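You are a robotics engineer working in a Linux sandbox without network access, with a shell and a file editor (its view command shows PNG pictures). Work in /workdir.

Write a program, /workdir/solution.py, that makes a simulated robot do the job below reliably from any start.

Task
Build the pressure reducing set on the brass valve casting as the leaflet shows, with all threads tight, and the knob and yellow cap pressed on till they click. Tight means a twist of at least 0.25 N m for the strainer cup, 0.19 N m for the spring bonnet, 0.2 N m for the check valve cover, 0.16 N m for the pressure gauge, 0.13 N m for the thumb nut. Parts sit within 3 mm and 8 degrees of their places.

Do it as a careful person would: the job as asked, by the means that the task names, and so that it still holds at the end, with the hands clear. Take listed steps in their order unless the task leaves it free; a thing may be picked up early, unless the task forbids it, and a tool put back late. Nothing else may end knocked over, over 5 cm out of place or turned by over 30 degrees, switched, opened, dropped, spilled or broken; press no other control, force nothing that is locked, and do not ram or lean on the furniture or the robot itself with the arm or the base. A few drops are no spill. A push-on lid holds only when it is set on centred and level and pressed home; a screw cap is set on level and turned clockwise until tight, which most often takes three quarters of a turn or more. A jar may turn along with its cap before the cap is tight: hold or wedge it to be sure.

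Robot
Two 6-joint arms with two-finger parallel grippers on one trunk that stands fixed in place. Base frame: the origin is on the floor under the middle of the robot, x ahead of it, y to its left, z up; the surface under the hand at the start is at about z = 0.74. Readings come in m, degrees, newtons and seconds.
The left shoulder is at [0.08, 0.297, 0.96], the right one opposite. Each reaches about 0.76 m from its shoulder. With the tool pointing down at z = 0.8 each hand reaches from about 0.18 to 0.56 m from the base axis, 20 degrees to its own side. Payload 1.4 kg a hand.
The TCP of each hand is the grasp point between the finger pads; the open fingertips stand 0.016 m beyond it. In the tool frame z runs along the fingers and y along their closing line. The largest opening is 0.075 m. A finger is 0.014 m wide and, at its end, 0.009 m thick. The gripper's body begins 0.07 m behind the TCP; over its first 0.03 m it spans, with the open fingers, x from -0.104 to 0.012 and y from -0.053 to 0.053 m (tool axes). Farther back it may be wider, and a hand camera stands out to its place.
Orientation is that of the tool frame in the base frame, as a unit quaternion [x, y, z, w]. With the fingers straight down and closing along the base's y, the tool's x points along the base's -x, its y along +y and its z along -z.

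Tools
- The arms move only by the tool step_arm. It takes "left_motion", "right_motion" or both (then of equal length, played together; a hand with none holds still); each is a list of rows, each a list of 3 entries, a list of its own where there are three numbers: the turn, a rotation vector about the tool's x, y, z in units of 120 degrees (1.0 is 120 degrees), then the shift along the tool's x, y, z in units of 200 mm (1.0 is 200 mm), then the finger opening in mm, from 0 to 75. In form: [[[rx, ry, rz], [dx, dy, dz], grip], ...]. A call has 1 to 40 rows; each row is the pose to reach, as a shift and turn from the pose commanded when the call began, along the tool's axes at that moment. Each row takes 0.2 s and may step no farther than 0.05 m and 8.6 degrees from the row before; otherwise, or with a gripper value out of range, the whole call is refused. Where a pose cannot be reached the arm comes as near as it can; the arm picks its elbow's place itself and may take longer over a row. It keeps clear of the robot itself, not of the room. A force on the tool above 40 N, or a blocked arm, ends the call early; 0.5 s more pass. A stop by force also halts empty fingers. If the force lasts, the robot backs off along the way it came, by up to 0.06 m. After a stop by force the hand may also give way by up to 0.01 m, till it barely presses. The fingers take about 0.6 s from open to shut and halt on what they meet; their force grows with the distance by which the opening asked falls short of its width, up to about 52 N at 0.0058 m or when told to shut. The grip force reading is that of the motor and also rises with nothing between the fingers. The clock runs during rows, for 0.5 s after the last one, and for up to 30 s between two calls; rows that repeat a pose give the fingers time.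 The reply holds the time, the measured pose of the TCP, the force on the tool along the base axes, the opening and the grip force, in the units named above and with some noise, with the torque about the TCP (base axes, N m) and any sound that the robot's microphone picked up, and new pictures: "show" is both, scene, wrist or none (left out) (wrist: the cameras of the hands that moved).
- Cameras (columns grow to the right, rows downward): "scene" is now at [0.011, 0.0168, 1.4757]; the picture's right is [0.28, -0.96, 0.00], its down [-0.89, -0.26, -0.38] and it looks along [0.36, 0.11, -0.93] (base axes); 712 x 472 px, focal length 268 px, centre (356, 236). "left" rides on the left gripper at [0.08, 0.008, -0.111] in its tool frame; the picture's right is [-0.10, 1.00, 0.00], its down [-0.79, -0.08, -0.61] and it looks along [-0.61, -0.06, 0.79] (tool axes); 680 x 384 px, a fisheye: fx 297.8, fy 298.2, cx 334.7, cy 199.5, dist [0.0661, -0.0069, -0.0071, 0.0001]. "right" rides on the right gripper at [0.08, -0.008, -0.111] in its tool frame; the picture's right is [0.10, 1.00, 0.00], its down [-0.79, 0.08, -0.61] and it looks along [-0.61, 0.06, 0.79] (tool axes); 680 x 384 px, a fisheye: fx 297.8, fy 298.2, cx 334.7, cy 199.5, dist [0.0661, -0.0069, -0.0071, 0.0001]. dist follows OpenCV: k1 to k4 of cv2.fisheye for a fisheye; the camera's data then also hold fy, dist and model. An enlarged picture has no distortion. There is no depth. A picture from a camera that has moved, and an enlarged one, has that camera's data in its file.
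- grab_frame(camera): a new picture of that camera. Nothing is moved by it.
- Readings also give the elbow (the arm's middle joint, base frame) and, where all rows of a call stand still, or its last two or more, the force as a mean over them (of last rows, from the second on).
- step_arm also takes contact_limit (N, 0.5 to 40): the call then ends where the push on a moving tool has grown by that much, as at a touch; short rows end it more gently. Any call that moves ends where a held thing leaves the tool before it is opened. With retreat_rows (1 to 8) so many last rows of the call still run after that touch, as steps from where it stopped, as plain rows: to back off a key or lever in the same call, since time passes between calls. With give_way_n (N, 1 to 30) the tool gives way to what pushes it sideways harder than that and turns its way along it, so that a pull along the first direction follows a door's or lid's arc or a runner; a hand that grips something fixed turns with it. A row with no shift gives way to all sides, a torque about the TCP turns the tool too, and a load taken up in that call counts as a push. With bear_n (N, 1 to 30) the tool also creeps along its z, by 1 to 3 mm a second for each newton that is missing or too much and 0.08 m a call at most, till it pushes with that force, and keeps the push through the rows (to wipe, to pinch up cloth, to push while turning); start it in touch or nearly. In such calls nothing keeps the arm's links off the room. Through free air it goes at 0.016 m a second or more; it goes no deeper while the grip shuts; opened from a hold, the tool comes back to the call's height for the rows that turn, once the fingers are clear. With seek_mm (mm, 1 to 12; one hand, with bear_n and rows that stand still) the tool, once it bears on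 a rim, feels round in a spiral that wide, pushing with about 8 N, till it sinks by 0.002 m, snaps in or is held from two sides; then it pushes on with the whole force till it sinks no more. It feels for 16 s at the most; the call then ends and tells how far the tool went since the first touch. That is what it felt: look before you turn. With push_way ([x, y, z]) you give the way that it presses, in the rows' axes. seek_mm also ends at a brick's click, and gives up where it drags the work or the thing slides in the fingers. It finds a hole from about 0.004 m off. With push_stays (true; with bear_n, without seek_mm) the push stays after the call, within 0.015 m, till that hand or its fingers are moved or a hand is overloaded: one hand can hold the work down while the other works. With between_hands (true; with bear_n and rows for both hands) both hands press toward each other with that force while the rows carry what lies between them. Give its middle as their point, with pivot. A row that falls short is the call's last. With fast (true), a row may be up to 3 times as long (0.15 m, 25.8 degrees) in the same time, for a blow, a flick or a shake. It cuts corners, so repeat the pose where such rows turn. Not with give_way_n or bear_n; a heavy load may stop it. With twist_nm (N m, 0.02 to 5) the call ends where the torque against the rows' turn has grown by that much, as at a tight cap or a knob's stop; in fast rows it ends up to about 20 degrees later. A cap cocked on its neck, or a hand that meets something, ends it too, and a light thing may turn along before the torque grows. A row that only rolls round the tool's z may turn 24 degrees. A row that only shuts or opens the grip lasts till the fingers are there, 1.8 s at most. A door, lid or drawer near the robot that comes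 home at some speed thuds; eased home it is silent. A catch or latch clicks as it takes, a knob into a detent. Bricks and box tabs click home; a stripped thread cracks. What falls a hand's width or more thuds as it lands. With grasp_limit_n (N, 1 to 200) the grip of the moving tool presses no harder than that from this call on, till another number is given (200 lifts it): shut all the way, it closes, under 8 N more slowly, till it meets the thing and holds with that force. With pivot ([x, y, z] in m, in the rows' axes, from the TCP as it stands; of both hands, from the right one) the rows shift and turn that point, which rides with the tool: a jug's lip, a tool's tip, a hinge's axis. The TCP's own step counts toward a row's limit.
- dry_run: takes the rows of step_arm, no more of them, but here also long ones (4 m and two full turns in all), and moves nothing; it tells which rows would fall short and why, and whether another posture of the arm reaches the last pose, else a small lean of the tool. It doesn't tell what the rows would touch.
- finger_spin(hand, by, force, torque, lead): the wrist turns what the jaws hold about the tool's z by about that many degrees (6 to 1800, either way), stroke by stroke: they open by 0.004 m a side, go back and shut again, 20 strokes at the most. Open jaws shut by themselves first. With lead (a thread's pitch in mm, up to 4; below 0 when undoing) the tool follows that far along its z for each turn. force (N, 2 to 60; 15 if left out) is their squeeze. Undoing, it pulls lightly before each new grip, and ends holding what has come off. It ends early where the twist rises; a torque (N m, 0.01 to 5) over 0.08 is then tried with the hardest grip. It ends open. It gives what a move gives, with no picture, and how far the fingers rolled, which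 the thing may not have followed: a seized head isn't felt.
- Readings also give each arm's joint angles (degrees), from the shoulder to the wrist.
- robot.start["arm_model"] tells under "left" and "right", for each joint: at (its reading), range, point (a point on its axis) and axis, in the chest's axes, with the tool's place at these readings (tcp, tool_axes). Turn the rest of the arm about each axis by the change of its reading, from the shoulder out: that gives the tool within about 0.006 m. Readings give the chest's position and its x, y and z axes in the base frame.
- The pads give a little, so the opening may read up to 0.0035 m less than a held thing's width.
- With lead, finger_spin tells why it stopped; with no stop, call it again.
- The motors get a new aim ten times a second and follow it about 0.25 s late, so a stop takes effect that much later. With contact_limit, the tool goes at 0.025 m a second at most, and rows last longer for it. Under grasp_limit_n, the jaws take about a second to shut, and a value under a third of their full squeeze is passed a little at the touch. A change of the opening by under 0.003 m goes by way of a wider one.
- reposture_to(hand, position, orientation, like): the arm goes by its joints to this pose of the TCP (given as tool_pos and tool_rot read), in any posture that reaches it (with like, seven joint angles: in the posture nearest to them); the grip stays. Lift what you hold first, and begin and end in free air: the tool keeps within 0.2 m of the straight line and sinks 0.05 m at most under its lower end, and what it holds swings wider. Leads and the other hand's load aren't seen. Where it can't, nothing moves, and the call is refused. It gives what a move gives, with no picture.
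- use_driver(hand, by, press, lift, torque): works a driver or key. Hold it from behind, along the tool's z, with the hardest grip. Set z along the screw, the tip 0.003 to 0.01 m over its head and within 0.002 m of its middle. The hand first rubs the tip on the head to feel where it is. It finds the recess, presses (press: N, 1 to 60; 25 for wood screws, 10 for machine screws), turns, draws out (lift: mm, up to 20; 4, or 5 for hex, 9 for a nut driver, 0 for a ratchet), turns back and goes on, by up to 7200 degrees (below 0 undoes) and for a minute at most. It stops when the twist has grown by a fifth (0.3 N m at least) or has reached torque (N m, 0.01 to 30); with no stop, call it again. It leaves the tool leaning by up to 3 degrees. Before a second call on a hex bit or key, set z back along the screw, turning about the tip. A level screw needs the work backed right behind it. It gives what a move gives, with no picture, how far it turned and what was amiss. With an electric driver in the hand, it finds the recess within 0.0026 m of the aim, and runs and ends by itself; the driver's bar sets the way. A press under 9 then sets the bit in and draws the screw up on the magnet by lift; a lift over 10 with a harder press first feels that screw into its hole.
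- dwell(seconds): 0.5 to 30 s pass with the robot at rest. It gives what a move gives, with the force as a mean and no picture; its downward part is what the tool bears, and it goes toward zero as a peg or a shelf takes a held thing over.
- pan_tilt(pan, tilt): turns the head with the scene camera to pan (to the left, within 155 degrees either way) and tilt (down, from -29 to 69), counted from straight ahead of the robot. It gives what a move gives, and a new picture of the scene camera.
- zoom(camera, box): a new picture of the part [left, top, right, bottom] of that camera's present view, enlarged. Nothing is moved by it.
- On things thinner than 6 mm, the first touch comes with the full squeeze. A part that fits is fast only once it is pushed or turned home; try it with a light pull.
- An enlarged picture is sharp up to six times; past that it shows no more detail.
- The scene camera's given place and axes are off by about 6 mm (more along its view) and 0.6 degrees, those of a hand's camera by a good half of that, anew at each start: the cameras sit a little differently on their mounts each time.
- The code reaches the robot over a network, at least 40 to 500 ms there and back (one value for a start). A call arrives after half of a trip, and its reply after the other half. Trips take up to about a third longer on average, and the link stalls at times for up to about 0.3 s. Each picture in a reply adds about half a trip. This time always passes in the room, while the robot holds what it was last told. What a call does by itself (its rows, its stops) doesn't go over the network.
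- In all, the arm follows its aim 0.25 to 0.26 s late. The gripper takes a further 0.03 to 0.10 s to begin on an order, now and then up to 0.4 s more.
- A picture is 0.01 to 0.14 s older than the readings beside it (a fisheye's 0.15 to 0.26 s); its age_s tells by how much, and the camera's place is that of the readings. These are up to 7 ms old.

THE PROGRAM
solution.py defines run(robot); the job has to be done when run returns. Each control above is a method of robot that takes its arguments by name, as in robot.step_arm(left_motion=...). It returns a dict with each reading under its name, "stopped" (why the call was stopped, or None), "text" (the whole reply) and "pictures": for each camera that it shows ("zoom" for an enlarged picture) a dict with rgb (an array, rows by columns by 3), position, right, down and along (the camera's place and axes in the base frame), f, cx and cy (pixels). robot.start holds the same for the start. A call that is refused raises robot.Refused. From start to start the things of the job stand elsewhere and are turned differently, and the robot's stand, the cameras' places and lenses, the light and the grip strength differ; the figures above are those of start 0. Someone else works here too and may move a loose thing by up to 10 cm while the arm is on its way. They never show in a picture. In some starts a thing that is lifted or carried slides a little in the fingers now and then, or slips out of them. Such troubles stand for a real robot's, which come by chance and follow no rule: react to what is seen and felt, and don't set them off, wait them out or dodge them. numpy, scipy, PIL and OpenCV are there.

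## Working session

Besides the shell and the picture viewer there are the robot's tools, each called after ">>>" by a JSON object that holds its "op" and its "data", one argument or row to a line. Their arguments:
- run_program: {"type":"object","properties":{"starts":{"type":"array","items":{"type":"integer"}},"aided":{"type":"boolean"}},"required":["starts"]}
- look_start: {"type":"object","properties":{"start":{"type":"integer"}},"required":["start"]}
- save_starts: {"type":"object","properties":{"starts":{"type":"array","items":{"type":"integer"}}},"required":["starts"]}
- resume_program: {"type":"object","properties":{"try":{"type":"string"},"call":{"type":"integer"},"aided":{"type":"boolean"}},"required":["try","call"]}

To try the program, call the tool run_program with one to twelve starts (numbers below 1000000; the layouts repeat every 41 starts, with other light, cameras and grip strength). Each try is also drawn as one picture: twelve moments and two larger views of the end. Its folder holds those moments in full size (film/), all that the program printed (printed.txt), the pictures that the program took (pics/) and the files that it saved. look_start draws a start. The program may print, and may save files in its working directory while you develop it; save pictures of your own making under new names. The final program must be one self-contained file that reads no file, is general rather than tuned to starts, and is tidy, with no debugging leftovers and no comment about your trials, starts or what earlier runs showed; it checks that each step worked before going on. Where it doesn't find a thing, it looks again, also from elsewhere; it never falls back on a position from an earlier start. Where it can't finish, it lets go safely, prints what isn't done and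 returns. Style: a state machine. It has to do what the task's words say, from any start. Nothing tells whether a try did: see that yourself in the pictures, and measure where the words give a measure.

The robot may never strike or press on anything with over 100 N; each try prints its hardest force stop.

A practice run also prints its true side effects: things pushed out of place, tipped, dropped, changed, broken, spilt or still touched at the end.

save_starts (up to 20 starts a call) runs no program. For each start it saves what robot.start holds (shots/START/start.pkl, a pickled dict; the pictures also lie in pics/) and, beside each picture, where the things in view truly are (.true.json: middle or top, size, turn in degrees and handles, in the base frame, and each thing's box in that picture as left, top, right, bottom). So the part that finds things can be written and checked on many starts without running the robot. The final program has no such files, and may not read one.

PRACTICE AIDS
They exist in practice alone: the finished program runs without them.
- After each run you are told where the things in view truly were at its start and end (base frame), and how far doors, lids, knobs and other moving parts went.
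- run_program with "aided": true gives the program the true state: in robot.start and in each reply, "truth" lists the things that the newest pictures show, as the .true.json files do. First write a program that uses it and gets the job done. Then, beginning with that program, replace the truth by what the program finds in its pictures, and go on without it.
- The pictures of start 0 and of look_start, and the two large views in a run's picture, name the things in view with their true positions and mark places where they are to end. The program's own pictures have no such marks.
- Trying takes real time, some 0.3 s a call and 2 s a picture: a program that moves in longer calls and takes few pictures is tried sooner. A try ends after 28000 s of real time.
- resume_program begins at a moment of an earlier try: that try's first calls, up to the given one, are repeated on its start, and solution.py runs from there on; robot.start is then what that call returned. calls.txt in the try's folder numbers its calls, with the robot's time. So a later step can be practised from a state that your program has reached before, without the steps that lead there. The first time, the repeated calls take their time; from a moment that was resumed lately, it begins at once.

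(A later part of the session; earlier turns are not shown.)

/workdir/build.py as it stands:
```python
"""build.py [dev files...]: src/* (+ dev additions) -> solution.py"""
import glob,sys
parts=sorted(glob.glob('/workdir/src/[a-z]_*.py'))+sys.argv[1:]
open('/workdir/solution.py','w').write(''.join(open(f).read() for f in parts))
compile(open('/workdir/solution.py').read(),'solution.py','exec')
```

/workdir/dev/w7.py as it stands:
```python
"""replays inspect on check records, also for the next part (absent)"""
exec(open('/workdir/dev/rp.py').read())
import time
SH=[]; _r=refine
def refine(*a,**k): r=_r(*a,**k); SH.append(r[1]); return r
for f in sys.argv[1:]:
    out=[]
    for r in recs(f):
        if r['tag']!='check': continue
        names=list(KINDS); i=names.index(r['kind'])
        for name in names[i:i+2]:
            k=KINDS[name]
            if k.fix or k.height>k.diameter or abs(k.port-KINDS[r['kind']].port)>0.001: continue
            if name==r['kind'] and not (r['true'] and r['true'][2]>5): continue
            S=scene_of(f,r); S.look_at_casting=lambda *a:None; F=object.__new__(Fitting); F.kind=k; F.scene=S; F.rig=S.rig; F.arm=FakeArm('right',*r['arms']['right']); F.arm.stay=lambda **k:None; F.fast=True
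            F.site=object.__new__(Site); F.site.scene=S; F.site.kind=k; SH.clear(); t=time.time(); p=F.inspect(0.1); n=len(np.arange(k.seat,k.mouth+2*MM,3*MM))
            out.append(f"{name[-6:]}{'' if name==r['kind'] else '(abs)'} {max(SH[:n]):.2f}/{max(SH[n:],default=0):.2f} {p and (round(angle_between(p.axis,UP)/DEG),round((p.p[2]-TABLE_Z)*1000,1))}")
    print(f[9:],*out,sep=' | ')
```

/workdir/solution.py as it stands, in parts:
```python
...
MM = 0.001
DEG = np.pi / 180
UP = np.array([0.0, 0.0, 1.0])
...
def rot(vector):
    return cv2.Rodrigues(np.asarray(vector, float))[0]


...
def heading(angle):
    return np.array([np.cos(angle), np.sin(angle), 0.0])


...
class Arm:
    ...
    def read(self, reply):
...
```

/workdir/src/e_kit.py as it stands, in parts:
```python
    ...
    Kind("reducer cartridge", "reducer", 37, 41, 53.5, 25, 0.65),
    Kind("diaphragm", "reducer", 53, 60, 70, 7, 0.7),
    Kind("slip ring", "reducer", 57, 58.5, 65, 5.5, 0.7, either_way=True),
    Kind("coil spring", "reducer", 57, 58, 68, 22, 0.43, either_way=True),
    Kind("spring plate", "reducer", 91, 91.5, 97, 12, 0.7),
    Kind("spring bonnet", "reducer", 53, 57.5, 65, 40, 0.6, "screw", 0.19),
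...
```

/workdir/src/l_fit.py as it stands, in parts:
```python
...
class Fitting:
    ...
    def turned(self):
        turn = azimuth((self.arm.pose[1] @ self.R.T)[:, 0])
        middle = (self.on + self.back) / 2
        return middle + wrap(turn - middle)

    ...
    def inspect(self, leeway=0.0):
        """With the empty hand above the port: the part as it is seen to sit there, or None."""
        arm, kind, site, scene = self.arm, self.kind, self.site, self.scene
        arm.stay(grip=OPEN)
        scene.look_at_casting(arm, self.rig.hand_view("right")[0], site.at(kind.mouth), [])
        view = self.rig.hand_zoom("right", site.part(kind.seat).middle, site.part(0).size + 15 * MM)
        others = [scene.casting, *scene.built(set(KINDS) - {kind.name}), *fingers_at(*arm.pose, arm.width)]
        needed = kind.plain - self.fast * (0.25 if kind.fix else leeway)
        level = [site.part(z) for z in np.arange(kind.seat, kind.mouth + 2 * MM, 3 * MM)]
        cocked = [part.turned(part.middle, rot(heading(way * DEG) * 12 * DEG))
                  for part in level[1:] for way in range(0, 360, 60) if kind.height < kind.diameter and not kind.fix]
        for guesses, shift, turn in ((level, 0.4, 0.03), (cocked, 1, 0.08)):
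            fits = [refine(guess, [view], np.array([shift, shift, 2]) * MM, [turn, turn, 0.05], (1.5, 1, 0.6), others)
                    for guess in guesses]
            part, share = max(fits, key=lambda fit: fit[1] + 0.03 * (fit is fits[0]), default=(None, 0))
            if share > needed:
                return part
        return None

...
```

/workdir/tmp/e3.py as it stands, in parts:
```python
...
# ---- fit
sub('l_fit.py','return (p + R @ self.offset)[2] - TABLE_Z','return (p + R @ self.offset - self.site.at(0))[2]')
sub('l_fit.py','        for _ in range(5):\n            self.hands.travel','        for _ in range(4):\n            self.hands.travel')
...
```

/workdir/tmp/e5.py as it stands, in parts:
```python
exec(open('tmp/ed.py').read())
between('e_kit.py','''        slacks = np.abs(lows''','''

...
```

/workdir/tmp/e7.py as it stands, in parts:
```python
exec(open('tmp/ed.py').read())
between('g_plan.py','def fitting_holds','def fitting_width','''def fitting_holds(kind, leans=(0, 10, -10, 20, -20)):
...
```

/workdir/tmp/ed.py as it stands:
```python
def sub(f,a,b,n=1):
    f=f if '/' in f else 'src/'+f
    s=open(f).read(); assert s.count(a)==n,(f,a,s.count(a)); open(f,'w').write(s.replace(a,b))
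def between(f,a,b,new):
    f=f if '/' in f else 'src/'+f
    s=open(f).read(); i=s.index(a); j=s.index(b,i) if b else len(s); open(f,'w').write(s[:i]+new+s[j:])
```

View /workdir/tmp/m.png

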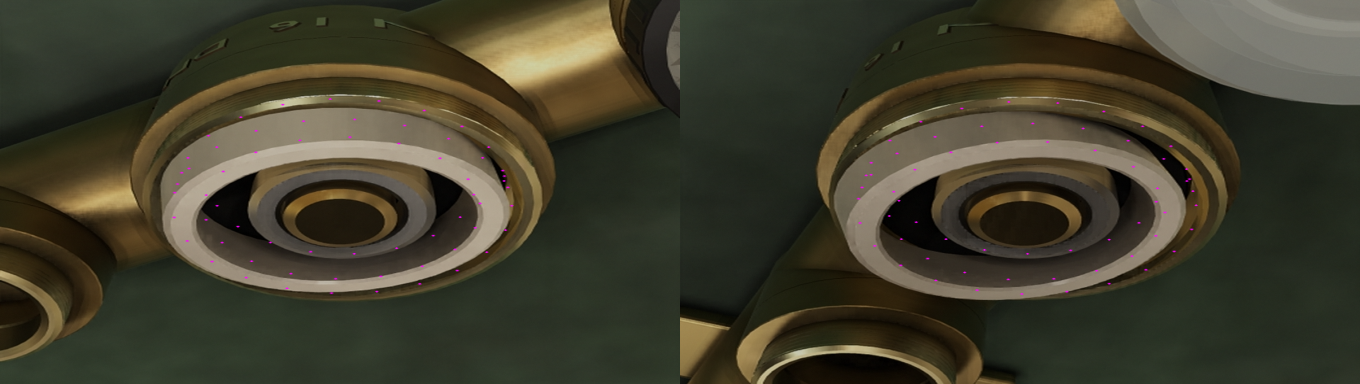

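```bash
cd /workdir && cat > tmp/e8.py <<'EOF'
exec(open('tmp/ed.py').read())
between('l_fit.py','        cocked = [part.turned','            part, share = max(fits','''        cocked = [part.turned(part.middle + UP * 10 * MM, rot(heading(way * DEG) * 13 * DEG))
                  for part in level[1:] for way in range(0, 360, 45) if kind.height < kind.diameter and not kind.fix]
        for guesses, shift, turn, reach in ((level, 0.4, 0.03, 1.5), (cocked, 1, 0.08, 2)):
            fits = [refine(guess, [view], np.array([shift, shift, 2]) * MM, [turn, turn, 0.05], (reach, 1, 0.6), others)
                    for guess in guesses]
''')
sub('e_kit.py','53, 60, 70, 7, 0.7)','53, 60, 70, 7, 0.76)')
sub('e_kit.py','65, 5.5, 0.7,','65, 5.5, 0.78,')
sub('e_kit.py','97, 12, 0.7)','97, 12, 0.76)')
EOF
python3 tmp/e8.py; python3 dev/w7.py 027_start{5,11,2,7,9}; python3 build.py dev/h.py dev/y.py dev/z.py; python3 dev/lint.py solution.py | head -3; cat dev/sum.py; df -h /workdir | tail -1
```

```text
5 | phragm(abs) 0.52/0.54 None | p ring(abs) 0.49/0.52 None | p ring 0.47/0.90 (14, np.float64(62.2)) | p ring 0.51/0.91 (14, np.float64(62.7)) |  plate(abs) 0.50/0.59 None
11 | phragm(abs) 0.51/0.49 None | p ring(abs) 0.57/0.55 None | p ring 0.49/0.92 (15, np.float64(61.7)) | p ring 0.50/0.93 (15, np.float64(62.0)) |  plate(abs) 0.44/0.50 None
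2 | phragm(abs) 0.49/0.50 None | p ring(abs) 0.61/0.58 None |  plate(abs) 0.43/0.52 None
7 | phragm(abs) 0.53/0.60 None | p ring(abs) 0.45/0.56 None |  plate(abs) 0.61/0.66 (14, np.float64(94.2))
9 | phragm(abs) 0.56/0.53 None | p ring(abs) 0.60/0.58 None |  plate(abs) 0.45/0.56 None
undefined set()
unused ['unstash', 'keep', 'T_of', 'off_of', 'persistent_id', 'persistent_load'] ['START']
unread attrs set()
"""sum.py run [starts]: per part, the lines of note"""
import sys,glob,re
run=sys.argv[1]; W=int(__import__('os').environ.get('W',170))
for d in sorted(glob.glob(f'/workdir/runs/{run}_start*'),key=lambda d:int(d.split('start')[-1])):
    s=d.split('start')[-1]
    if sys.argv[2:] and s not in sys.argv[2:]: continue
    L=open(d+'/OUT.txt').read().replace('np.float64','').split('\n'); print('####',s,L[-2],'|',L[-3][:150]); part=''; last=None
    for l in L:
        if l.startswith('=='): part=l[3:].split(' t ')[0]
        if re.search(r'^!!|BAD|SKIPPED|CRASH|LOGERR|enter False|fasten False',l):
            l=re.sub(r"\{'name.*'centre': (\[.*?\]).*'tilt': (\d+).*",r'\1 \2',l); l=re.sub(r'\s+',' ',l)
            key=re.sub(r'[\d.]+','',l)
            if key!=last: print(f' {part.split()[-1] if part else ""}:',l[:W])
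            last=key
/dev/vda        252G  4.0G   78G   5% /
```

```bash
cd /workdir && ls runs | tail -3 && sed -n '/def inspect(self/,/def inspect_again/p' src/l_fit.py
```

```text
027_start7
027_start8
027_start9
    def inspect(self, leeway=0.0):
        """With the empty hand above the port: the part as it is seen to sit there, or None."""
        arm, kind, site, scene = self.arm, self.kind, self.site, self.scene
        arm.stay(grip=OPEN)
        scene.look_at_casting(arm, self.rig.hand_view("right")[0], site.at(kind.mouth), [])
        view = self.rig.hand_zoom("right", site.part(kind.seat).middle, site.part(0).size + 15 * MM)
        others = [scene.casting, *scene.built(set(KINDS) - {kind.name}), *fingers_at(*arm.pose, arm.width)]
        needed = kind.plain - self.fast * (0.25 if kind.fix else leeway)
        level = [site.part(z) for z in np.arange(kind.seat, kind.mouth + 2 * MM, 3 * MM)]
        cocked = [part.turned(part.middle + UP * 10 * MM, rot(heading(way * DEG) * 13 * DEG))
                  for part in level[1:] for way in range(0, 360, 45) if kind.height < kind.diameter and not kind.fix]
        for guesses, shift, turn, reach in ((level, 0.4, 0.03, 1.5), (cocked, 1, 0.08, 2)):
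            fits = [refine(guess, [view], np.array([shift, shift, 2]) * MM, [turn, turn, 0.05], (reach, 1, 0.6), others)
                    for guess in guesses]
            part, share = max(fits, key=lambda fit: fit[1] + 0.03 * (fit is fits[0]), default=(None, 0))
            if share > needed:
                return part
        return None

    def inspect_again(self):
```

```bash
cd /workdir && cat > tmp/e9.py <<'EOF'
exec(open('tmp/ed.py').read())
sub('l_fit.py','''        for guesses, shift, turn, reach in ((level, 0.4, 0.03, 1.5), (cocked, 1, 0.08, 2)):
''','''        for guesses, shift, turn, reach, least in ((level, 0.4, 0.03, 1.5, needed), (cocked, 1, 0.08, 2, kind.plain)):
''')
sub('l_fit.py','            if share > needed:','            if share > least:')
EOF
python3 tmp/e9.py; python3 dev/w7.py 027_start{5,7}; python3 build.py dev/h.py dev/y.py dev/z.py; rm -rf tmp/src_028; cp -r src tmp/src_028; pgrep -fa "dev/w"
```

```text
5 | phragm(abs) 0.52/0.54 None | p ring(abs) 0.49/0.52 None | p ring 0.47/0.90 (14, np.float64(62.2)) | p ring 0.51/0.91 (14, np.float64(62.7)) |  plate(abs) 0.50/0.59 None
7 | phragm(abs) 0.53/0.60 None | p ring(abs) 0.45/0.56 None |  plate(abs) 0.61/0.66 None
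```

>>> {"op": "run_program", "data": {
  "starts": [3,5,9,11,10,14,17,18,20,21,22,23],
  "aided": true
}}

```text
start 3: the program ran to its end; ended at 2090 s after 1569 calls; force stops 0; side effects: none; picture: runs/028_start3/film.png
truly, at the start (base frame, m): valve casting middle [0.264, -0.196, 0.773], turned -83.0 degrees; strainer mesh middle [0.452, 0.37, 0.794], turned -90.0 degrees; cup seal middle [0.314, 0.37, 0.766], turned -90.0 degrees; reducer cartridge middle [0.205, 0.257, 0.757], turned 48.0 degrees; diaphragm middle [0.314, 0.3, 0.771], turned -90.0 degrees; slip ring middle [0.523, 0.28, 0.745], turned 60.0 degrees; coil spring middle [0.458, -0.102, 0.76], turned -147.0 degrees; spring plate middle [0.437, 0.122, 0.763], turned -112.0 degrees; check valve middle [0.181, 0.297, 0.75], turned 90.0 degrees; fibre washer middle [0.314, 0.16, 0.766], turned -90.0 degrees; stop lever middle [0.25, 0.274, 0.766], turned -90.0 degrees; strainer cup middle [0.522, 0.34, 0.771], turned 95.0 degrees; spring bonnet middle [0.45, 0.203, 0.791], turned 97.0 degrees; setting knob middle [0.301, 0.066, 0.763], turned 133.0 degrees; check valve cover middle [0.349, 0.237, 0.767], turned 169.0 degrees; test point cap middle [0.211, 0.112, 0.748], turned -20.0 degrees
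truly, at the end (base frame, m): valve casting middle [0.313, -0.196, 0.773], turned -85.0 degrees; strainer mesh middle [0.308, -0.138, 0.807], turned 171.0 degrees; cup seal middle [0.308, -0.138, 0.784], turned -138.0 degrees; check valve middle [0.181, 0.297, 0.75], turned 90.0 degrees; fibre washer middle [0.317, -0.251, 0.791], turned -101.0 degrees; stop lever middle [0.303, -0.058, 0.794], turned -88.0 degrees; strainer cup middle [0.308, -0.137, 0.816], turned -8.0 degrees; spring bonnet middle [0.313, -0.197, 0.83], turned 114.0 degrees; setting knob middle [0.313, -0.197, 0.864], turned 101.0 degrees; check valve cover middle [0.317, -0.251, 0.806], turned 14.0 degrees; test point cap middle [0.32, -0.283, 0.793], turned -159.0 degrees; pressure gauge middle [0.323, -0.317, 0.801], turned 153.0 degrees; thumb nut middle [0.304, -0.081, 0.803], turned 34.0 degrees; reducer kit board middle [0.352, 0.23, 0.754], turned -90.0 degrees; clip pack middle [0.312, 0.59, 0.749], turned -86.0 degrees; olive pack middle [0.422, 0.59, 0.749], turned -86.0 degrees
truly, parts that move: brown site box right front ear turns from 90 (shut) to 0 (open) degrees: -0 at the start, -0 to -0 on the way, -0 at the end; brown site box right inner wall turns from 90 (shut) to 0 (open) degrees: 0 at the start, 0 to 0 on the way, 0 at the end; brown site box right wall top turns from 90 (shut) to 0 (open) degrees: 0 at the start, 0 to 0 on the way, 0 at the end

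start 5: the program ran to its end; ended at 2186 s after 1547 calls; force stops 0; side effects: none; picture: runs/028_start5/film.png
truly, at the start (base frame, m): valve casting middle [0.498, -0.149, 0.773], turned -99.0 degrees; strainer mesh middle [0.602, 0.42, 0.794], turned -90.0 degrees; cup seal middle [0.464, 0.42, 0.766], turned -90.0 degrees; reducer cartridge middle [0.695, 0.356, 0.757], turned 101.0 degrees; diaphragm middle [0.464, 0.35, 0.771], turned -90.0 degrees; slip ring middle [0.609, 0.001, 0.745], turned -14.0 degrees; coil spring middle [0.663, 0.41, 0.76], turned -59.0 degrees; spring plate middle [0.647, 0.33, 0.752], turned -12.0 degrees; check valve middle [0.407, 0.491, 0.75], turned -179.0 degrees; fibre washer middle [0.464, 0.21, 0.766], turned -90.0 degrees; stop lever middle [0.4, 0.324, 0.766], turned -90.0 degrees; strainer cup middle [0.565, 0.481, 0.771], turned 168.0 degrees; spring bonnet middle [0.567, 0.148, 0.791], turned 24.0 degrees; setting knob middle [0.466, 0.09, 0.749], turned 59.0 degrees; check valve cover middle [0.35, 0.207, 0.753], turned 37.0 degrees; test point cap middle [0.509, 0.252, 0.762], turned 151.0 degrees
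truly, at the end (base frame, m): valve casting middle [0.416, -0.159, 0.773], turned -98.0 degrees; strainer mesh middle [0.424, -0.101, 0.807], turned 149.0 degrees; cup seal middle [0.424, -0.101, 0.784], turned -158.0 degrees; stop lever middle [0.436, -0.022, 0.794], turned -101.0 degrees; strainer cup middle [0.424, -0.101, 0.816], turned -78.0 degrees; spring bonnet middle [0.416, -0.16, 0.83], turned -161.0 degrees; setting knob middle [0.416, -0.16, 0.864], turned 14.0 degrees; check valve cover middle [0.408, -0.214, 0.806], turned -144.0 degrees; test point cap middle [0.404, -0.245, 0.793], turned -91.0 degrees; pressure gauge middle [0.399, -0.279, 0.8], turned -11.0 degrees; thumb nut middle [0.432, -0.045, 0.803], turned -8.0 degrees; reducer kit board middle [0.502, 0.28, 0.754], turned -90.0 degrees; clip pack middle [0.462, 0.64, 0.749], turned -86.0 degrees; olive pack middle [0.572, 0.64, 0.749], turned -86.0 degrees

start 9: the program ran to its end; ended at 2413 s after 1699 calls; force stops 0; side effects: none; picture: runs/028_start9/film.png
truly, at the start (base frame, m): valve casting middle [0.414, -0.242, 0.773], turned 89.0 degrees; strainer mesh middle [0.552, 0.27, 0.794], turned -90.0 degrees; cup seal middle [0.414, 0.27, 0.766], turned -90.0 degrees; reducer cartridge middle [0.36, 0.078, 0.771], turned 140.0 degrees; diaphragm middle [0.414, 0.2, 0.771], turned -90.0 degrees; slip ring middle [0.604, 0.284, 0.745], turned -111.0 degrees; coil spring middle [0.3, 0.203, 0.76], turned -149.0 degrees; spring plate middle [0.463, 0.025, 0.763], turned -146.0 degrees; check valve middle [0.297, -0.132, 0.758], turned 3.0 degrees; fibre washer middle [0.414, 0.06, 0.766], turned -90.0 degrees; stop lever middle [0.35, 0.174, 0.766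], turned -90.0 degrees; strainer cup middle [0.514, 0.347, 0.771], turned -123.0 degrees; spring bonnet middle [0.384, 0.345, 0.777], turned -76.0 degrees; setting knob middle [0.489, -0.052, 0.757], turned 155.0 degrees; check valve cover middle [0.321, -0.106, 0.755], turned -62.0 degrees; test point cap middle [0.337, -0.131, 0.748], turned 14.0 degrees
truly, at the end (base frame, m): valve casting middle [0.415, -0.242, 0.773], turned 88.0 degrees; strainer mesh middle [0.413, -0.301, 0.807], turned 87.0 degrees; cup seal middle [0.413, -0.301, 0.784], turned 82.0 degrees; fibre washer middle [0.417, -0.187, 0.791], turned -130.0 degrees; stop lever middle [0.409, -0.38, 0.794], turned 85.0 degrees; strainer cup middle [0.413, -0.301, 0.816], turned 143.0 degrees; spring bonnet middle [0.416, -0.241, 0.83], turned -154.0 degrees; setting knob middle [0.416, -0.241, 0.864], turned 62.0 degrees; check valve cover middle [0.418, -0.187, 0.806], turned -37.0 degrees; test point cap middle [0.419, -0.155, 0.793], turned 89.0 degrees; pressure gauge middle [0.42, -0.121, 0.8], turned -98.0 degrees; thumb nut middle [0.411, -0.357, 0.803], turned -164.0 degrees; clip pack middle [0.412, 0.49, 0.749], turned -86.0 degrees; olive pack middle [0.522, 0.49, 0.749], turned -86.0 degrees; brown site box right inner wall middle [0.404, 0.599, 0.741], turned to 0.0 degrees (shut 90.0, open 0.0); reducer kit board middle [0.452, 0.13, 0.754], turned -90.0 degrees
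truly, parts that move: brown site box right inner wall turns from 90 (shut) to 0 (open) degrees: 0 at the start, 0 to 0 on the way, 0 at the end

start 11: the program ran to its end; ended at 2092 s after 1366 calls; force stops 0; side effects: none; picture: runs/028_start11/film.png
truly, at the start (base frame, m): valve casting middle [0.338, -0.303, 0.773], turned -102.0 degrees; strainer mesh middle [0.452, 0.27, 0.794], turned -90.0 degrees; cup seal middle [0.314, 0.27, 0.766], turned -90.0 degrees; reducer cartridge middle [0.405, 0.107, 0.771], turned 31.0 degrees; diaphragm middle [0.314, 0.2, 0.771], turned -90.0 degrees; slip ring middle [0.359, -0.001, 0.759], turned 106.0 degrees; coil spring middle [0.24, -0.036, 0.774], turned -38.0 degrees; spring plate middle [0.244, 0.273, 0.763], turned -24.0 degrees; check valve middle [0.357, 0.127, 0.772], turned -36.0 degrees; fibre washer middle [0.314, 0.06, 0.766], turned -90.0 degrees; stop lever middle [0.25, 0.174, 0.766], turned -90.0 degrees; strainer cup middle [0.5, 0.33, 0.771], turned 56.0 degrees; spring bonnet middle [0.349, 0.362, 0.777], turned -89.0 degrees; setting knob middle [0.46, -0.07, 0.749], turned -161.0 degrees; check valve cover middle [0.192, 0.27, 0.753], turned 85.0 degrees; test point cap middle [0.287, 0.108, 0.762], turned 92.0 degrees
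truly, at the end (base frame, m): valve casting middle [0.335, -0.299, 0.773], turned -109.0 degrees; strainer mesh middle [0.353, -0.244, 0.807], turned 175.0 degrees; cup seal middle [0.354, -0.243, 0.784], turned -147.0 degrees; stop lever middle [0.379, -0.169, 0.794], turned -111.0 degrees; strainer cup middle [0.353, -0.243, 0.816], turned -50.0 degrees; spring bonnet middle [0.334, -0.3, 0.83], turned -142.0 degrees; setting knob middle [0.334, -0.3, 0.864], turned 103.0 degrees; check valve cover middle [0.317, -0.352, 0.806], turned -34.0 degrees; test point cap middle [0.307, -0.382, 0.793], turned -113.0 degrees; pressure gauge middle [0.296, -0.414, 0.8], turned 72.0 degrees; thumb nut middle [0.371, -0.19, 0.803], turned -146.0 degrees; clip pack middle [0.312, 0.49, 0.749], turned -86.0 degrees; olive pack middle [0.422, 0.49, 0.749], turned -86.0 degrees; reducer kit board middle [0.352, 0.13, 0.754], turned -90.0 degrees; brown site box right inner wall middle [0.304, 0.599, 0.741], turned to 0.0 degrees (shut 90.0, open 0.0); brown site box right wall top middle [0.304, 0.628, 0.741], turned to 0.0 degrees (shut 90.0, open 0.0)
truly, parts that move: brown site box right front ear turns from 90 (shut) to 0 (open) degrees: -0 at the start, -0 to -0 on the way, -0 at the end; brown site box right inner wall turns from 90 (shut) to 0 (open) degrees: 0 at the start, 0 to 0 on the way, 0 at the end; brown site box right wall top turns from 90 (shut) to 0 (open) degrees: 0 at the start, 0 to 0 on the way, 0 at the end; brown site box right outer wall turns from 90 (shut) to 0 (open) degrees: 0 at the start, 0 to 0 on the way, 0 at the end; brown site box front wall turns from 90 (shut) to 0 (open) degrees: 0 at the start, 0 to 0 on the way, 0 at the end

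start 10: the program ran to its end; ended at 2034 s after 1364 calls; force stops 0; side effects: none; picture: runs/028_start10/film.png
truly, at the start (base frame, m): valve casting middle [0.37, -0.284, 0.773], turned -91.0 degrees; strainer mesh middle [0.502, 0.27, 0.794], turned -90.0 degrees; cup seal middle [0.364, 0.27, 0.766], turned -90.0 degrees; reducer cartridge middle [0.271, 0.242, 0.77], turned -95.0 degrees; diaphragm middle [0.364, 0.2, 0.771], turned -90.0 degrees; slip ring middle [0.3, 0.328, 0.745], turned -168.0 degrees; coil spring middle [0.374, 0.001, 0.774], turned -51.0 degrees; spring plate middle [0.496, 0.019, 0.763], turned 105.0 degrees; check valve middle [0.301, 0.078, 0.772], turned -83.0 degrees; fibre washer middle [0.364, 0.06, 0.766], turned -90.0 degrees; stop lever middle [0.3, 0.174, 0.766], turned -90.0 degrees; strainer cup middle [0.586, 0.197, 0.761], turned -102.0 degrees; spring bonnet middle [0.436, 0.286, 0.791], turned -29.0 degrees; setting knob middle [0.36, 0.147, 0.763], turned -177.0 degrees; check valve cover middle [0.256, -0.046, 0.76], turned -111.0 degrees; test point cap middle [0.401, 0.059, 0.762], turned 82.0 degrees
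truly, at the end (base frame, m): valve casting middle [0.37, -0.283, 0.773], turned -93.0 degrees; strainer mesh middle [0.372, -0.225, 0.807], turned -173.0 degrees; cup seal middle [0.373, -0.225, 0.784], turned -154.0 degrees; stop lever middle [0.378, -0.146, 0.794], turned -95.0 degrees; strainer cup middle [0.373, -0.225, 0.816], turned 56.0 degrees; spring bonnet middle [0.37, -0.285, 0.83], turned -60.0 degrees; setting knob middle [0.37, -0.285, 0.864], turned -119.0 degrees; check valve cover middle [0.367, -0.339, 0.806], turned 55.0 degrees; test point cap middle [0.365, -0.371, 0.793], turned 36.0 degrees; pressure gauge middle [0.363, -0.405, 0.8], turned 131.0 degrees; thumb nut middle [0.376, -0.169, 0.803], turned -177.0 degrees; clip pack middle [0.362, 0.49, 0.749], turned -86.0 degrees; olive pack middle [0.472, 0.49, 0.749], turned -86.0 degrees; brown site box right inner wall middle [0.354, 0.599, 0.741], turned to 0.0 degrees (shut 90.0, open 0.0); reducer kit board middle [0.402, 0.13, 0.754], turned -90.0 degrees; brown site box right wall top middle [0.354, 0.628, 0.741], turned to 0.0 degrees (shut 90.0, open 0.0)
truly, parts that move: brown site box right inner wall turns from 90 (shut) to 0 (open) degrees: 0 at the start, 0 to 0 on the way, 0 at the end; brown site box right wall top turns from 90 (shut) to 0 (open) degrees: 0 at the start, 0 to 0 on the way, 0 at the end

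start 14: the program ran to its end; ended at 2314 s after 1371 calls; force stops 0; side effects: none; picture: runs/028_start14/film.png
truly, at the start (base frame, m): valve casting middle [0.406, -0.318, 0.773], turned 88.0 degrees; strainer mesh middle [0.602, 0.22, 0.794], turned -90.0 degrees; cup seal middle [0.464, 0.22, 0.766], turned -90.0 degrees; reducer cartridge middle [0.474, 0.091, 0.771], turned 72.0 degrees; diaphragm middle [0.464, 0.15, 0.771], turned -90.0 degrees; slip ring middle [0.579, -0.13, 0.745], turned 26.0 degrees; coil spring middle [0.504, -0.209, 0.76], turned 148.0 degrees; spring plate middle [0.389, -0.003, 0.763], turned -55.0 degrees; check valve middle [0.408, 0.184, 0.772], turned -4.0 degrees; fibre washer middle [0.464, 0.01, 0.766], turned -90.0 degrees; stop lever middle [0.4, 0.124, 0.766], turned -90.0 degrees; strainer cup middle [0.583, 0.048, 0.785], turned 104.0 degrees; spring bonnet middle [0.545, 0.286, 0.777], turned 19.0 degrees; setting knob middle [0.48, 0.278, 0.749], turned 82.0 degrees; check valve cover middle [0.492, -0.16, 0.755], turned -41.0 degrees; pressure gauge middle [0.587, -0.212, 0.761], turned 15.0 degrees
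truly, at the end (base frame, m): valve casting middle [0.407, -0.317, 0.773], turned 87.0 degrees; strainer mesh middle [0.404, -0.376, 0.807], turned 49.0 degrees; cup seal middle [0.404, -0.375, 0.784], turned 169.0 degrees; stop lever middle [0.399, -0.455, 0.794], turned 85.0 degrees; strainer cup middle [0.404, -0.376, 0.816], turned 10.0 degrees; spring bonnet middle [0.408, -0.316, 0.83], turned -139.0 degrees; setting knob middle [0.408, -0.316, 0.864], turned -53.0 degrees; check valve cover middle [0.411, -0.262, 0.806], turned 13.0 degrees; test point cap middle [0.412, -0.23, 0.793], turned -139.0 degrees; pressure gauge middle [0.414, -0.196, 0.8], turned -78.0 degrees; thumb nut middle [0.401, -0.432, 0.803], turned 98.0 degrees; clip pack middle [0.462, 0.44, 0.749], turned -86.0 degrees; brown site box right inner wall middle [0.454, 0.549, 0.741], turned to 0.0 degrees (shut 90.0, open 0.0); brown site box right front ear middle [0.372, 0.612, 0.741], turned to -0.0 degrees (shut 90.0, open 0.0); brown site box right wall top middle [0.454, 0.578, 0.741], turned to 0.0 degrees (shut 90.0, open 0.0); olive pack middle [0.572, 0.44, 0.749], turned -86.0 degrees
truly, parts that move: brown site box right inner wall turns from 90 (shut) to 0 (open) degrees: 0 at the start, 0 to 0 on the way, 0 at the end; brown site box right front ear turns from 90 (shut) to 0 (open) degrees: -0 at the start, -0 to -0 on the way, -0 at the end; brown site box right wall top turns from 90 (shut) to 0 (open) degrees: 0 at the start, 0 to 0 on the way, 0 at the end

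start 17: the program ran to its end; ended at 2098 s after 1689 calls; force stops 0; side effects: pr nut on the floor; picture: runs/028_start17/film.png
truly, at the start (base frame, m): valve casting middle [0.342, -0.141, 0.773], turned 99.0 degrees; strainer mesh middle [0.552, 0.37, 0.794], turned -90.0 degrees; cup seal middle [0.414, 0.37, 0.766], turned -90.0 degrees; reducer cartridge middle [0.467, 0.331, 0.77], turned -105.0 degrees; diaphragm middle [0.414, 0.3, 0.771], turned -90.0 degrees; slip ring middle [0.55, 0.213, 0.759], turned -34.0 degrees; coil spring middle [0.509, 0.019, 0.76], turned 85.0 degrees; spring plate middle [0.293, 0.326, 0.749], turned -40.0 degrees; check valve middle [0.447, 0.118, 0.772], turned -80.0 degrees; fibre washer middle [0.414, 0.16, 0.766], turned -90.0 degrees; stop lever middle [0.35, 0.274, 0.766], turned -90.0 degrees; strainer cup middle [0.626, 0.406, 0.771], turned -156.0 degrees; spring bonnet middle [0.333, 0.189, 0.791], turned 148.0 degrees; setting knob middle [0.537, 0.116, 0.763], turned -158.0 degrees; check valve cover middle [0.344, 0.365, 0.767], turned 13.0 degrees; test point cap middle [0.487, 0.41, 0.748], turned 0.0 degrees
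truly, at the end (base frame, m): valve casting middle [0.343, -0.14, 0.773], turned 98.0 degrees; strainer mesh middle [0.351, -0.198, 0.807], turned -102.0 degrees; cup seal middle [0.351, -0.198, 0.784], turned 119.0 degrees; fibre washer middle [0.335, -0.085, 0.791], turned -92.0 degrees; stop lever middle [0.362, -0.277, 0.794], turned 97.0 degrees; strainer cup middle [0.351, -0.198, 0.816], turned 122.0 degrees; spring bonnet middle [0.343, -0.138, 0.83], turned 119.0 degrees; setting knob middle [0.343, -0.138, 0.864], turned 59.0 degrees; check valve cover middle [0.335, -0.085, 0.806], turned 39.0 degrees; test point cap middle [0.331, -0.053, 0.793], turned -90.0 degrees; pressure gauge middle [0.326, -0.019, 0.8], turned -158.0 degrees; reducer kit board middle [0.452, 0.23, 0.754], turned -90.0 degrees; clip pack middle [0.412, 0.59, 0.749], turned -86.0 degrees; olive pack middle [0.522, 0.59, 0.749], turned -86.0 degrees; brown site box right inner wall middle [0.404, 0.699, 0.741], turned to 0.0 degrees (shut 90.0, open 0.0)
truly, parts that move: brown site box right front ear turns from 90 (shut) to 0 (open) degrees: -0 at the start, -0 to -0 on the way, -0 at the end; brown site box right inner wall turns from 90 (shut) to 0 (open) degrees: 0 at the start, 0 to 0 on the way, 0 at the end; brown site box right wall top turns from 90 (shut) to 0 (open) degrees: 0 at the start, 0 to 0 on the way, 0 at the end; brown site box right outer wall turns from 90 (shut) to 0 (open) degrees: 0 at the start, 0 to 0 on the way, 0 at the end; brown site box right back ear turns from 90 (shut) to 0 (open) degrees: 0 at the start, 0 to 0 on the way, 0 at the end; brown site box front wall turns from 90 (shut) to 0 (open) degrees: 0 at the start, 0 to 0 on the way, 0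 at the end

start 18: the program ran to its end; ended at 2508 s after 1851 calls; force stops 0; side effects: none; picture: runs/028_start18/film.png
truly, at the start (base frame, m): valve casting middle [0.41, -0.181, 0.773], turned -92.0 degrees; strainer mesh middle [0.552, 0.37, 0.794], turned -90.0 degrees; cup seal middle [0.414, 0.37, 0.766], turned -90.0 degrees; reducer cartridge middle [0.364, 0.111, 0.771], turned 138.0 degrees; diaphragm middle [0.414, 0.3, 0.771], turned -90.0 degrees; slip ring middle [0.33, 0.405, 0.755], turned 114.0 degrees; coil spring middle [0.53, 0.192, 0.774], turned 31.0 degrees; spring plate middle [0.302, 0.138, 0.749], turned 156.0 degrees; check valve middle [0.504, 0.372, 0.772], turned -66.0 degrees; fibre washer middle [0.414, 0.16, 0.766], turned -90.0 degrees; stop lever middle [0.35, 0.274, 0.766], turned -90.0 degrees; strainer cup middle [0.551, 0.251, 0.785], turned -73.0 degrees; spring bonnet middle [0.539, -0.043, 0.777], turned -138.0 degrees; setting knob middle [0.564, 0.141, 0.763], turned -94.0 degrees; check valve cover middle [0.403, 0.03, 0.753], turned 101.0 degrees; test point cap middle [0.305, 0.322, 0.748], turned 21.0 degrees
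truly, at the end (base frame, m): valve casting middle [0.389, -0.164, 0.773], turned -133.0 degrees; strainer mesh middle [0.429, -0.121, 0.807], turned -112.0 degrees; cup seal middle [0.429, -0.121, 0.784], turned -173.0 degrees; fibre washer middle [0.35, -0.204, 0.791], turned 39.0 degrees; stop lever middle [0.351, 0.266, 0.766], turned -90.0 degrees; strainer cup middle [0.429, -0.121, 0.816], turned -114.0 degrees; spring bonnet middle [0.388, -0.165, 0.83], turned -28.0 degrees; setting knob middle [0.388, -0.165, 0.864], turned 155.0 degrees; check valve cover middle [0.351, -0.204, 0.806], turned -96.0 degrees; test point cap middle [0.329, -0.227, 0.793], turned -121.0 degrees; pressure gauge middle [0.305, -0.252, 0.801], turned -30.0 degrees; thumb nut middle [0.467, -0.08, 0.803], turned -145.0 degrees; reducer kit board middle [0.452, 0.23, 0.754], turned -90.0 degrees; clip pack middle [0.412, 0.59, 0.749], turned -86.0 degrees; olive pack middle [0.522, 0.59, 0.749], turned -86.0 degrees; brown site box right inner wall middle [0.404, 0.699, 0.741], turned to 0.0 degrees (shut 90.0, open 0.0)
truly, parts that move: brown site box right front ear turns from 90 (shut) to 0 (open) degrees: -0 at the start, -0 to -0 on the way, -0 at the end; brown site box right inner wall turns from 90 (shut) to 0 (open) degrees: 0 at the start, 0 to 0 on the way, 0 at the end; brown site box right wall top turns from 90 (shut) to 0 (open) degrees: 0 at the start, 0 to 0 on the way, 0 at the end; brown site box right outer wall turns from 90 (shut) to 0 (open) degrees: 0 at the start, 0 to 0 on the way, 0 at the end

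start 20: the program ran to its end; ended at 2460 s after 1658 calls; force stops 0; side effects: none; picture: runs/028_start20/film.png
truly, at the start (base frame, m): valve casting middle [0.337, -0.171, 0.773], turned 49.0 degrees; strainer mesh middle [0.452, 0.32, 0.794], turned -90.0 degrees; cup seal middle [0.314, 0.32, 0.766], turned -90.0 degrees; reducer cartridge middle [0.542, 0.284, 0.757], turned -29.0 degrees; diaphragm middle [0.314, 0.25, 0.771], turned -90.0 degrees; slip ring middle [0.433, 0.255, 0.759], turned -15.0 degrees; coil spring middle [0.365, 0.391, 0.76], turned -41.0 degrees; spring plate middle [0.243, 0.377, 0.749], turned -123.0 degrees; check valve middle [0.471, 0.104, 0.772], turned -143.0 degrees; fibre washer middle [0.314, 0.11, 0.766], turned -90.0 degrees; stop lever middle [0.25, 0.224, 0.766], turned -90.0 degrees; strainer cup middle [0.463, 0.383, 0.771], turned -150.0 degrees; spring bonnet middle [0.232, 0.304, 0.791], turned -70.0 degrees; setting knob middle [0.468, 0.178, 0.763], turned 116.0 degrees; check valve cover middle [0.24, 0.119, 0.767], turned -9.0 degrees; test point cap middle [0.17, 0.116, 0.748], turned 74.0 degrees
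truly, at the end (base frame, m): valve casting middle [0.385, -0.187, 0.773], turned 45.0 degrees; strainer mesh middle [0.343, -0.229, 0.807], turned -168.0 degrees; cup seal middle [0.343, -0.229, 0.784], turned -153.0 degrees; fibre washer middle [0.424, -0.148, 0.791], turned -13.0 degrees; stop lever middle [0.286, -0.283, 0.794], turned 43.0 degrees; strainer cup middle [0.343, -0.228, 0.816], turned 110.0 degrees; spring bonnet middle [0.386, -0.186, 0.83], turned -141.0 degrees; setting knob middle [0.386, -0.186, 0.864], turned 60.0 degrees; check valve cover middle [0.424, -0.148, 0.806], turned 0.0 degrees; test point cap middle [0.17, 0.116, 0.748], turned 74.0 degrees; pressure gauge middle [0.471, -0.101, 0.8], turned 161.0 degrees; thumb nut middle [0.304, -0.268, 0.803], turned -48.0 degrees; clip pack middle [0.312, 0.54, 0.749], turned -86.0 degrees; reducer kit board middle [0.352, 0.18, 0.754], turned -90.0 degrees; olive pack middle [0.422, 0.54, 0.749], turned -86.0 degrees; brown site box right inner wall middle [0.304, 0.649, 0.741], turned to 0.0 degrees (shut 90.0, open 0.0)
truly, parts that move: brown site box right front ear turns from 90 (shut) to 0 (open) degrees: -0 at the start, -0 to -0 on the way, -0 at the end; brown site box right inner wall turns from 90 (shut) to 0 (open) degrees: 0 at the start, 0 to 0 on the way, 0 at the end; brown site box right wall top turns from 90 (shut) to 0 (open) degrees: 0 at the start, 0 to 0 on the way, 0 at the end

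start 21: the program ran to its end; ended at 2498 s after 1734 calls; force stops 0; side effects: none; picture: runs/028_start21/film.png
truly, at the start (base frame, m): valve casting middle [0.478, -0.206, 0.773], turned -93.0 degrees; strainer mesh middle [0.552, 0.37, 0.794], turned -90.0 degrees; cup seal middle [0.414, 0.37, 0.766], turned -90.0 degrees; reducer cartridge middle [0.465, 0.448, 0.757], turned -41.0 degrees; diaphragm middle [0.414, 0.3, 0.771], turned -90.0 degrees; slip ring middle [0.487, 0.346, 0.759], turned -69.0 degrees; coil spring middle [0.539, 0.006, 0.76], turned -131.0 degrees; spring plate middle [0.32, 0.375, 0.763], turned 170.0 degrees; check valve middle [0.402, 0.028, 0.758], turned -96.0 degrees; fibre washer middle [0.414, 0.16, 0.766], turned -90.0 degrees; stop lever middle [0.35, 0.274, 0.766], turned -90.0 degrees; strainer cup middle [0.363, 0.436, 0.771], turned 114.0 degrees; spring bonnet middle [0.348, -0.028, 0.777], turned 77.0 degrees; setting knob middle [0.289, 0.247, 0.749], turned -145.0 degrees; check valve cover middle [0.561, 0.315, 0.767], turned -81.0 degrees; test point cap middle [0.643, 0.081, 0.748], turned 1.0 degrees
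truly, at the end (base frame, m): valve casting middle [0.477, -0.204, 0.773], turned -96.0 degrees; strainer mesh middle [0.483, -0.146, 0.807], turned -97.0 degrees; cup seal middle [0.483, -0.146, 0.784], turned -36.0 degrees; fibre washer middle [0.42, 0.174, 0.763], turned -53.0 degrees; stop lever middle [0.493, -0.066, 0.794], turned -98.0 degrees; strainer cup middle [0.483, -0.146, 0.816], turned 37.0 degrees; spring bonnet middle [0.477, -0.205, 0.83], turned 81.0 degrees; setting knob middle [0.477, -0.205, 0.864], turned 115.0 degrees; check valve cover middle [0.471, -0.259, 0.804], turned 112.0 degrees; test point cap middle [0.467, -0.291, 0.793], turned -123.0 degrees; pressure gauge middle [0.463, -0.325, 0.8], turned -134.0 degrees; thumb nut middle [0.49, -0.09, 0.803], turned -142.0 degrees; reducer kit board middle [0.452, 0.23, 0.754], turned -90.0 degrees; clip pack middle [0.412, 0.59, 0.749], turned -86.0 degrees; olive pack middle [0.522, 0.59, 0.749], turned -86.0 degrees; brown site box right inner wall middle [0.404, 0.699, 0.741], turned to 0.0 degrees (shut 90.0, open 0.0)
truly, parts that move: brown site box right front ear turns from 90 (shut) to 0 (open) degrees: -0 at the start, -0 to -0 on the way, -0 at the end; brown site box right inner wall turns from 90 (shut) to 0 (open) degrees: 0 at the start, 0 to 0 on the way, 0 at the end; brown site box right wall top turns from 90 (shut) to 0 (open) degrees: 0 at the start, 0 to 0 on the way, 0 at the end

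start 22: the program ran to its end; ended at 795 s after 665 calls; force stops 0; side effects: pr body is still touched; picture: runs/028_start22/film.png
truly, at the start (base frame, m): valve casting middle [0.342, -0.161, 0.773], turned -69.0 degrees; strainer mesh middle [0.502, 0.37, 0.794], turned -90.0 degrees; cup seal middle [0.364, 0.37, 0.766], turned -90.0 degrees; reducer cartridge middle [0.249, 0.245, 0.757], turned -111.0 degrees; diaphragm middle [0.364, 0.3, 0.771], turned -90.0 degrees; slip ring middle [0.478, -0.016, 0.745], turned 67.0 degrees; coil spring middle [0.274, 0.362, 0.774], turned 78.0 degrees; spring plate middle [0.467, 0.288, 0.763], turned 21.0 degrees; check valve middle [0.365, 0.026, 0.75], turned -4.0 degrees; fibre washer middle [0.364, 0.16, 0.766], turned -90.0 degrees; stop lever middle [0.3, 0.274, 0.766], turned -90.0 degrees; strainer cup middle [0.424, 0.422, 0.771], turned 86.0 degrees; spring bonnet middle [0.584, 0.311, 0.777], turned -2.0 degrees; setting knob middle [0.482, 0.201, 0.763], turned -147.0 degrees; check valve cover middle [0.281, 0.039, 0.753], turned 166.0 degrees; test point cap middle [0.222, 0.156, 0.748], turned -155.0 degrees
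truly, at the end (base frame, m): valve casting middle [0.304, -0.382, 0.904], turned -91.0 degrees; strainer mesh middle [0.305, -0.324, 0.94], turned 128.0 degrees; cup seal middle [0.305, -0.323, 0.917], turned -28.0 degrees; reducer cartridge middle [0.304, -0.384, 0.924], turned -96.0 degrees; diaphragm middle [0.352, 0.03, 0.747], turned -48.0 degrees; slip ring middle [0.478, -0.016, 0.745], turned 67.0 degrees; coil spring middle [0.274, 0.365, 0.774], turned 78.0 degrees; spring plate middle [0.467, 0.29, 0.763], turned 20.0 degrees; check valve middle [0.35, 0.054, 0.751], turned -91.0 degrees; fibre washer middle [0.363, 0.163, 0.766], turned -90.0 degrees; stop lever middle [0.3, 0.277, 0.766], turned -90.0 degrees; strainer cup middle [0.305, -0.325, 0.95], turned 74.0 degrees; spring bonnet middle [0.584, 0.311, 0.777], turned -2.0 degrees; setting knob middle [0.481, 0.203, 0.763], turned -147.0 degrees; check valve cover middle [0.258, 0.045, 0.753], turned -167.0 degrees; test point cap middle [0.222, 0.156, 0.748], turned -155.0 degrees

start 23: the program ran to its end; ended at 1492 s after 1133 calls; force stops 0; side effects: none; picture: runs/028_start23/film.png
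truly, at the start (base frame, m): valve casting middle [0.436, -0.314, 0.773], turned 134.0 degrees; strainer mesh middle [0.552, 0.27, 0.794], turned -90.0 degrees; cup seal middle [0.414, 0.27, 0.766], turned -90.0 degrees; reducer cartridge middle [0.627, 0.333, 0.757], turned 67.0 degrees; diaphragm middle [0.414, 0.2, 0.771], turned -90.0 degrees; slip ring middle [0.285, 0.035, 0.745], turned -141.0 degrees; coil spring middle [0.519, -0.074, 0.76], turned -76.0 degrees; spring plate middle [0.363, -0.008, 0.763], turned -15.0 degrees; check valve middle [0.625, 0.171, 0.758], turned -24.0 degrees; fibre washer middle [0.414, 0.06, 0.766], turned -90.0 degrees; stop lever middle [0.35, 0.174, 0.766], turned -90.0 degrees; strainer cup middle [0.491, 0.235, 0.785], turned 76.0 degrees; spring bonnet middle [0.289, 0.281, 0.782], turned -160.0 degrees; setting knob middle [0.525, 0.107, 0.763], turned -172.0 degrees; check valve cover middle [0.437, -0.109, 0.753], turned 119.0 degrees; test point cap middle [0.347, -0.115, 0.748], turned 106.0 degrees
truly, at the end (base frame, m): valve casting middle [0.472, -0.145, 0.778], turned 68.0 degrees; strainer mesh middle [0.45, -0.2, 0.809], turned 9.0 degrees; cup seal middle [0.45, -0.2, 0.786], turned 113.0 degrees; reducer cartridge middle [0.472, -0.144, 0.799], turned 19.0 degrees; diaphragm middle [0.457, -0.154, 0.817], turned -137.0 degrees; slip ring middle [0.472, -0.146, 0.82], turned -133.0 degrees; coil spring middle [0.32, -0.345, 0.76], turned -15.0 degrees; spring plate middle [0.364, 0.001, 0.763], turned -15.0 degrees; check valve middle [0.625, 0.171, 0.758], turned -24.0 degrees; fibre washer middle [0.415, 0.076, 0.766], turned -90.0 degrees; stop lever middle [0.352, 0.187, 0.766], turned -90.0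 degrees; strainer cup middle [0.449, -0.201, 0.819], turned -84.0 degrees; spring bonnet middle [0.29, 0.287, 0.782], turned -148.0 degrees; setting knob middle [0.526, 0.12, 0.763], turned -173.0 degrees; check valve cover middle [0.4, -0.408, 0.753], turned -4.0 degrees; test point cap middle [0.347, -0.115, 0.748], turned 106.0 degrees
```

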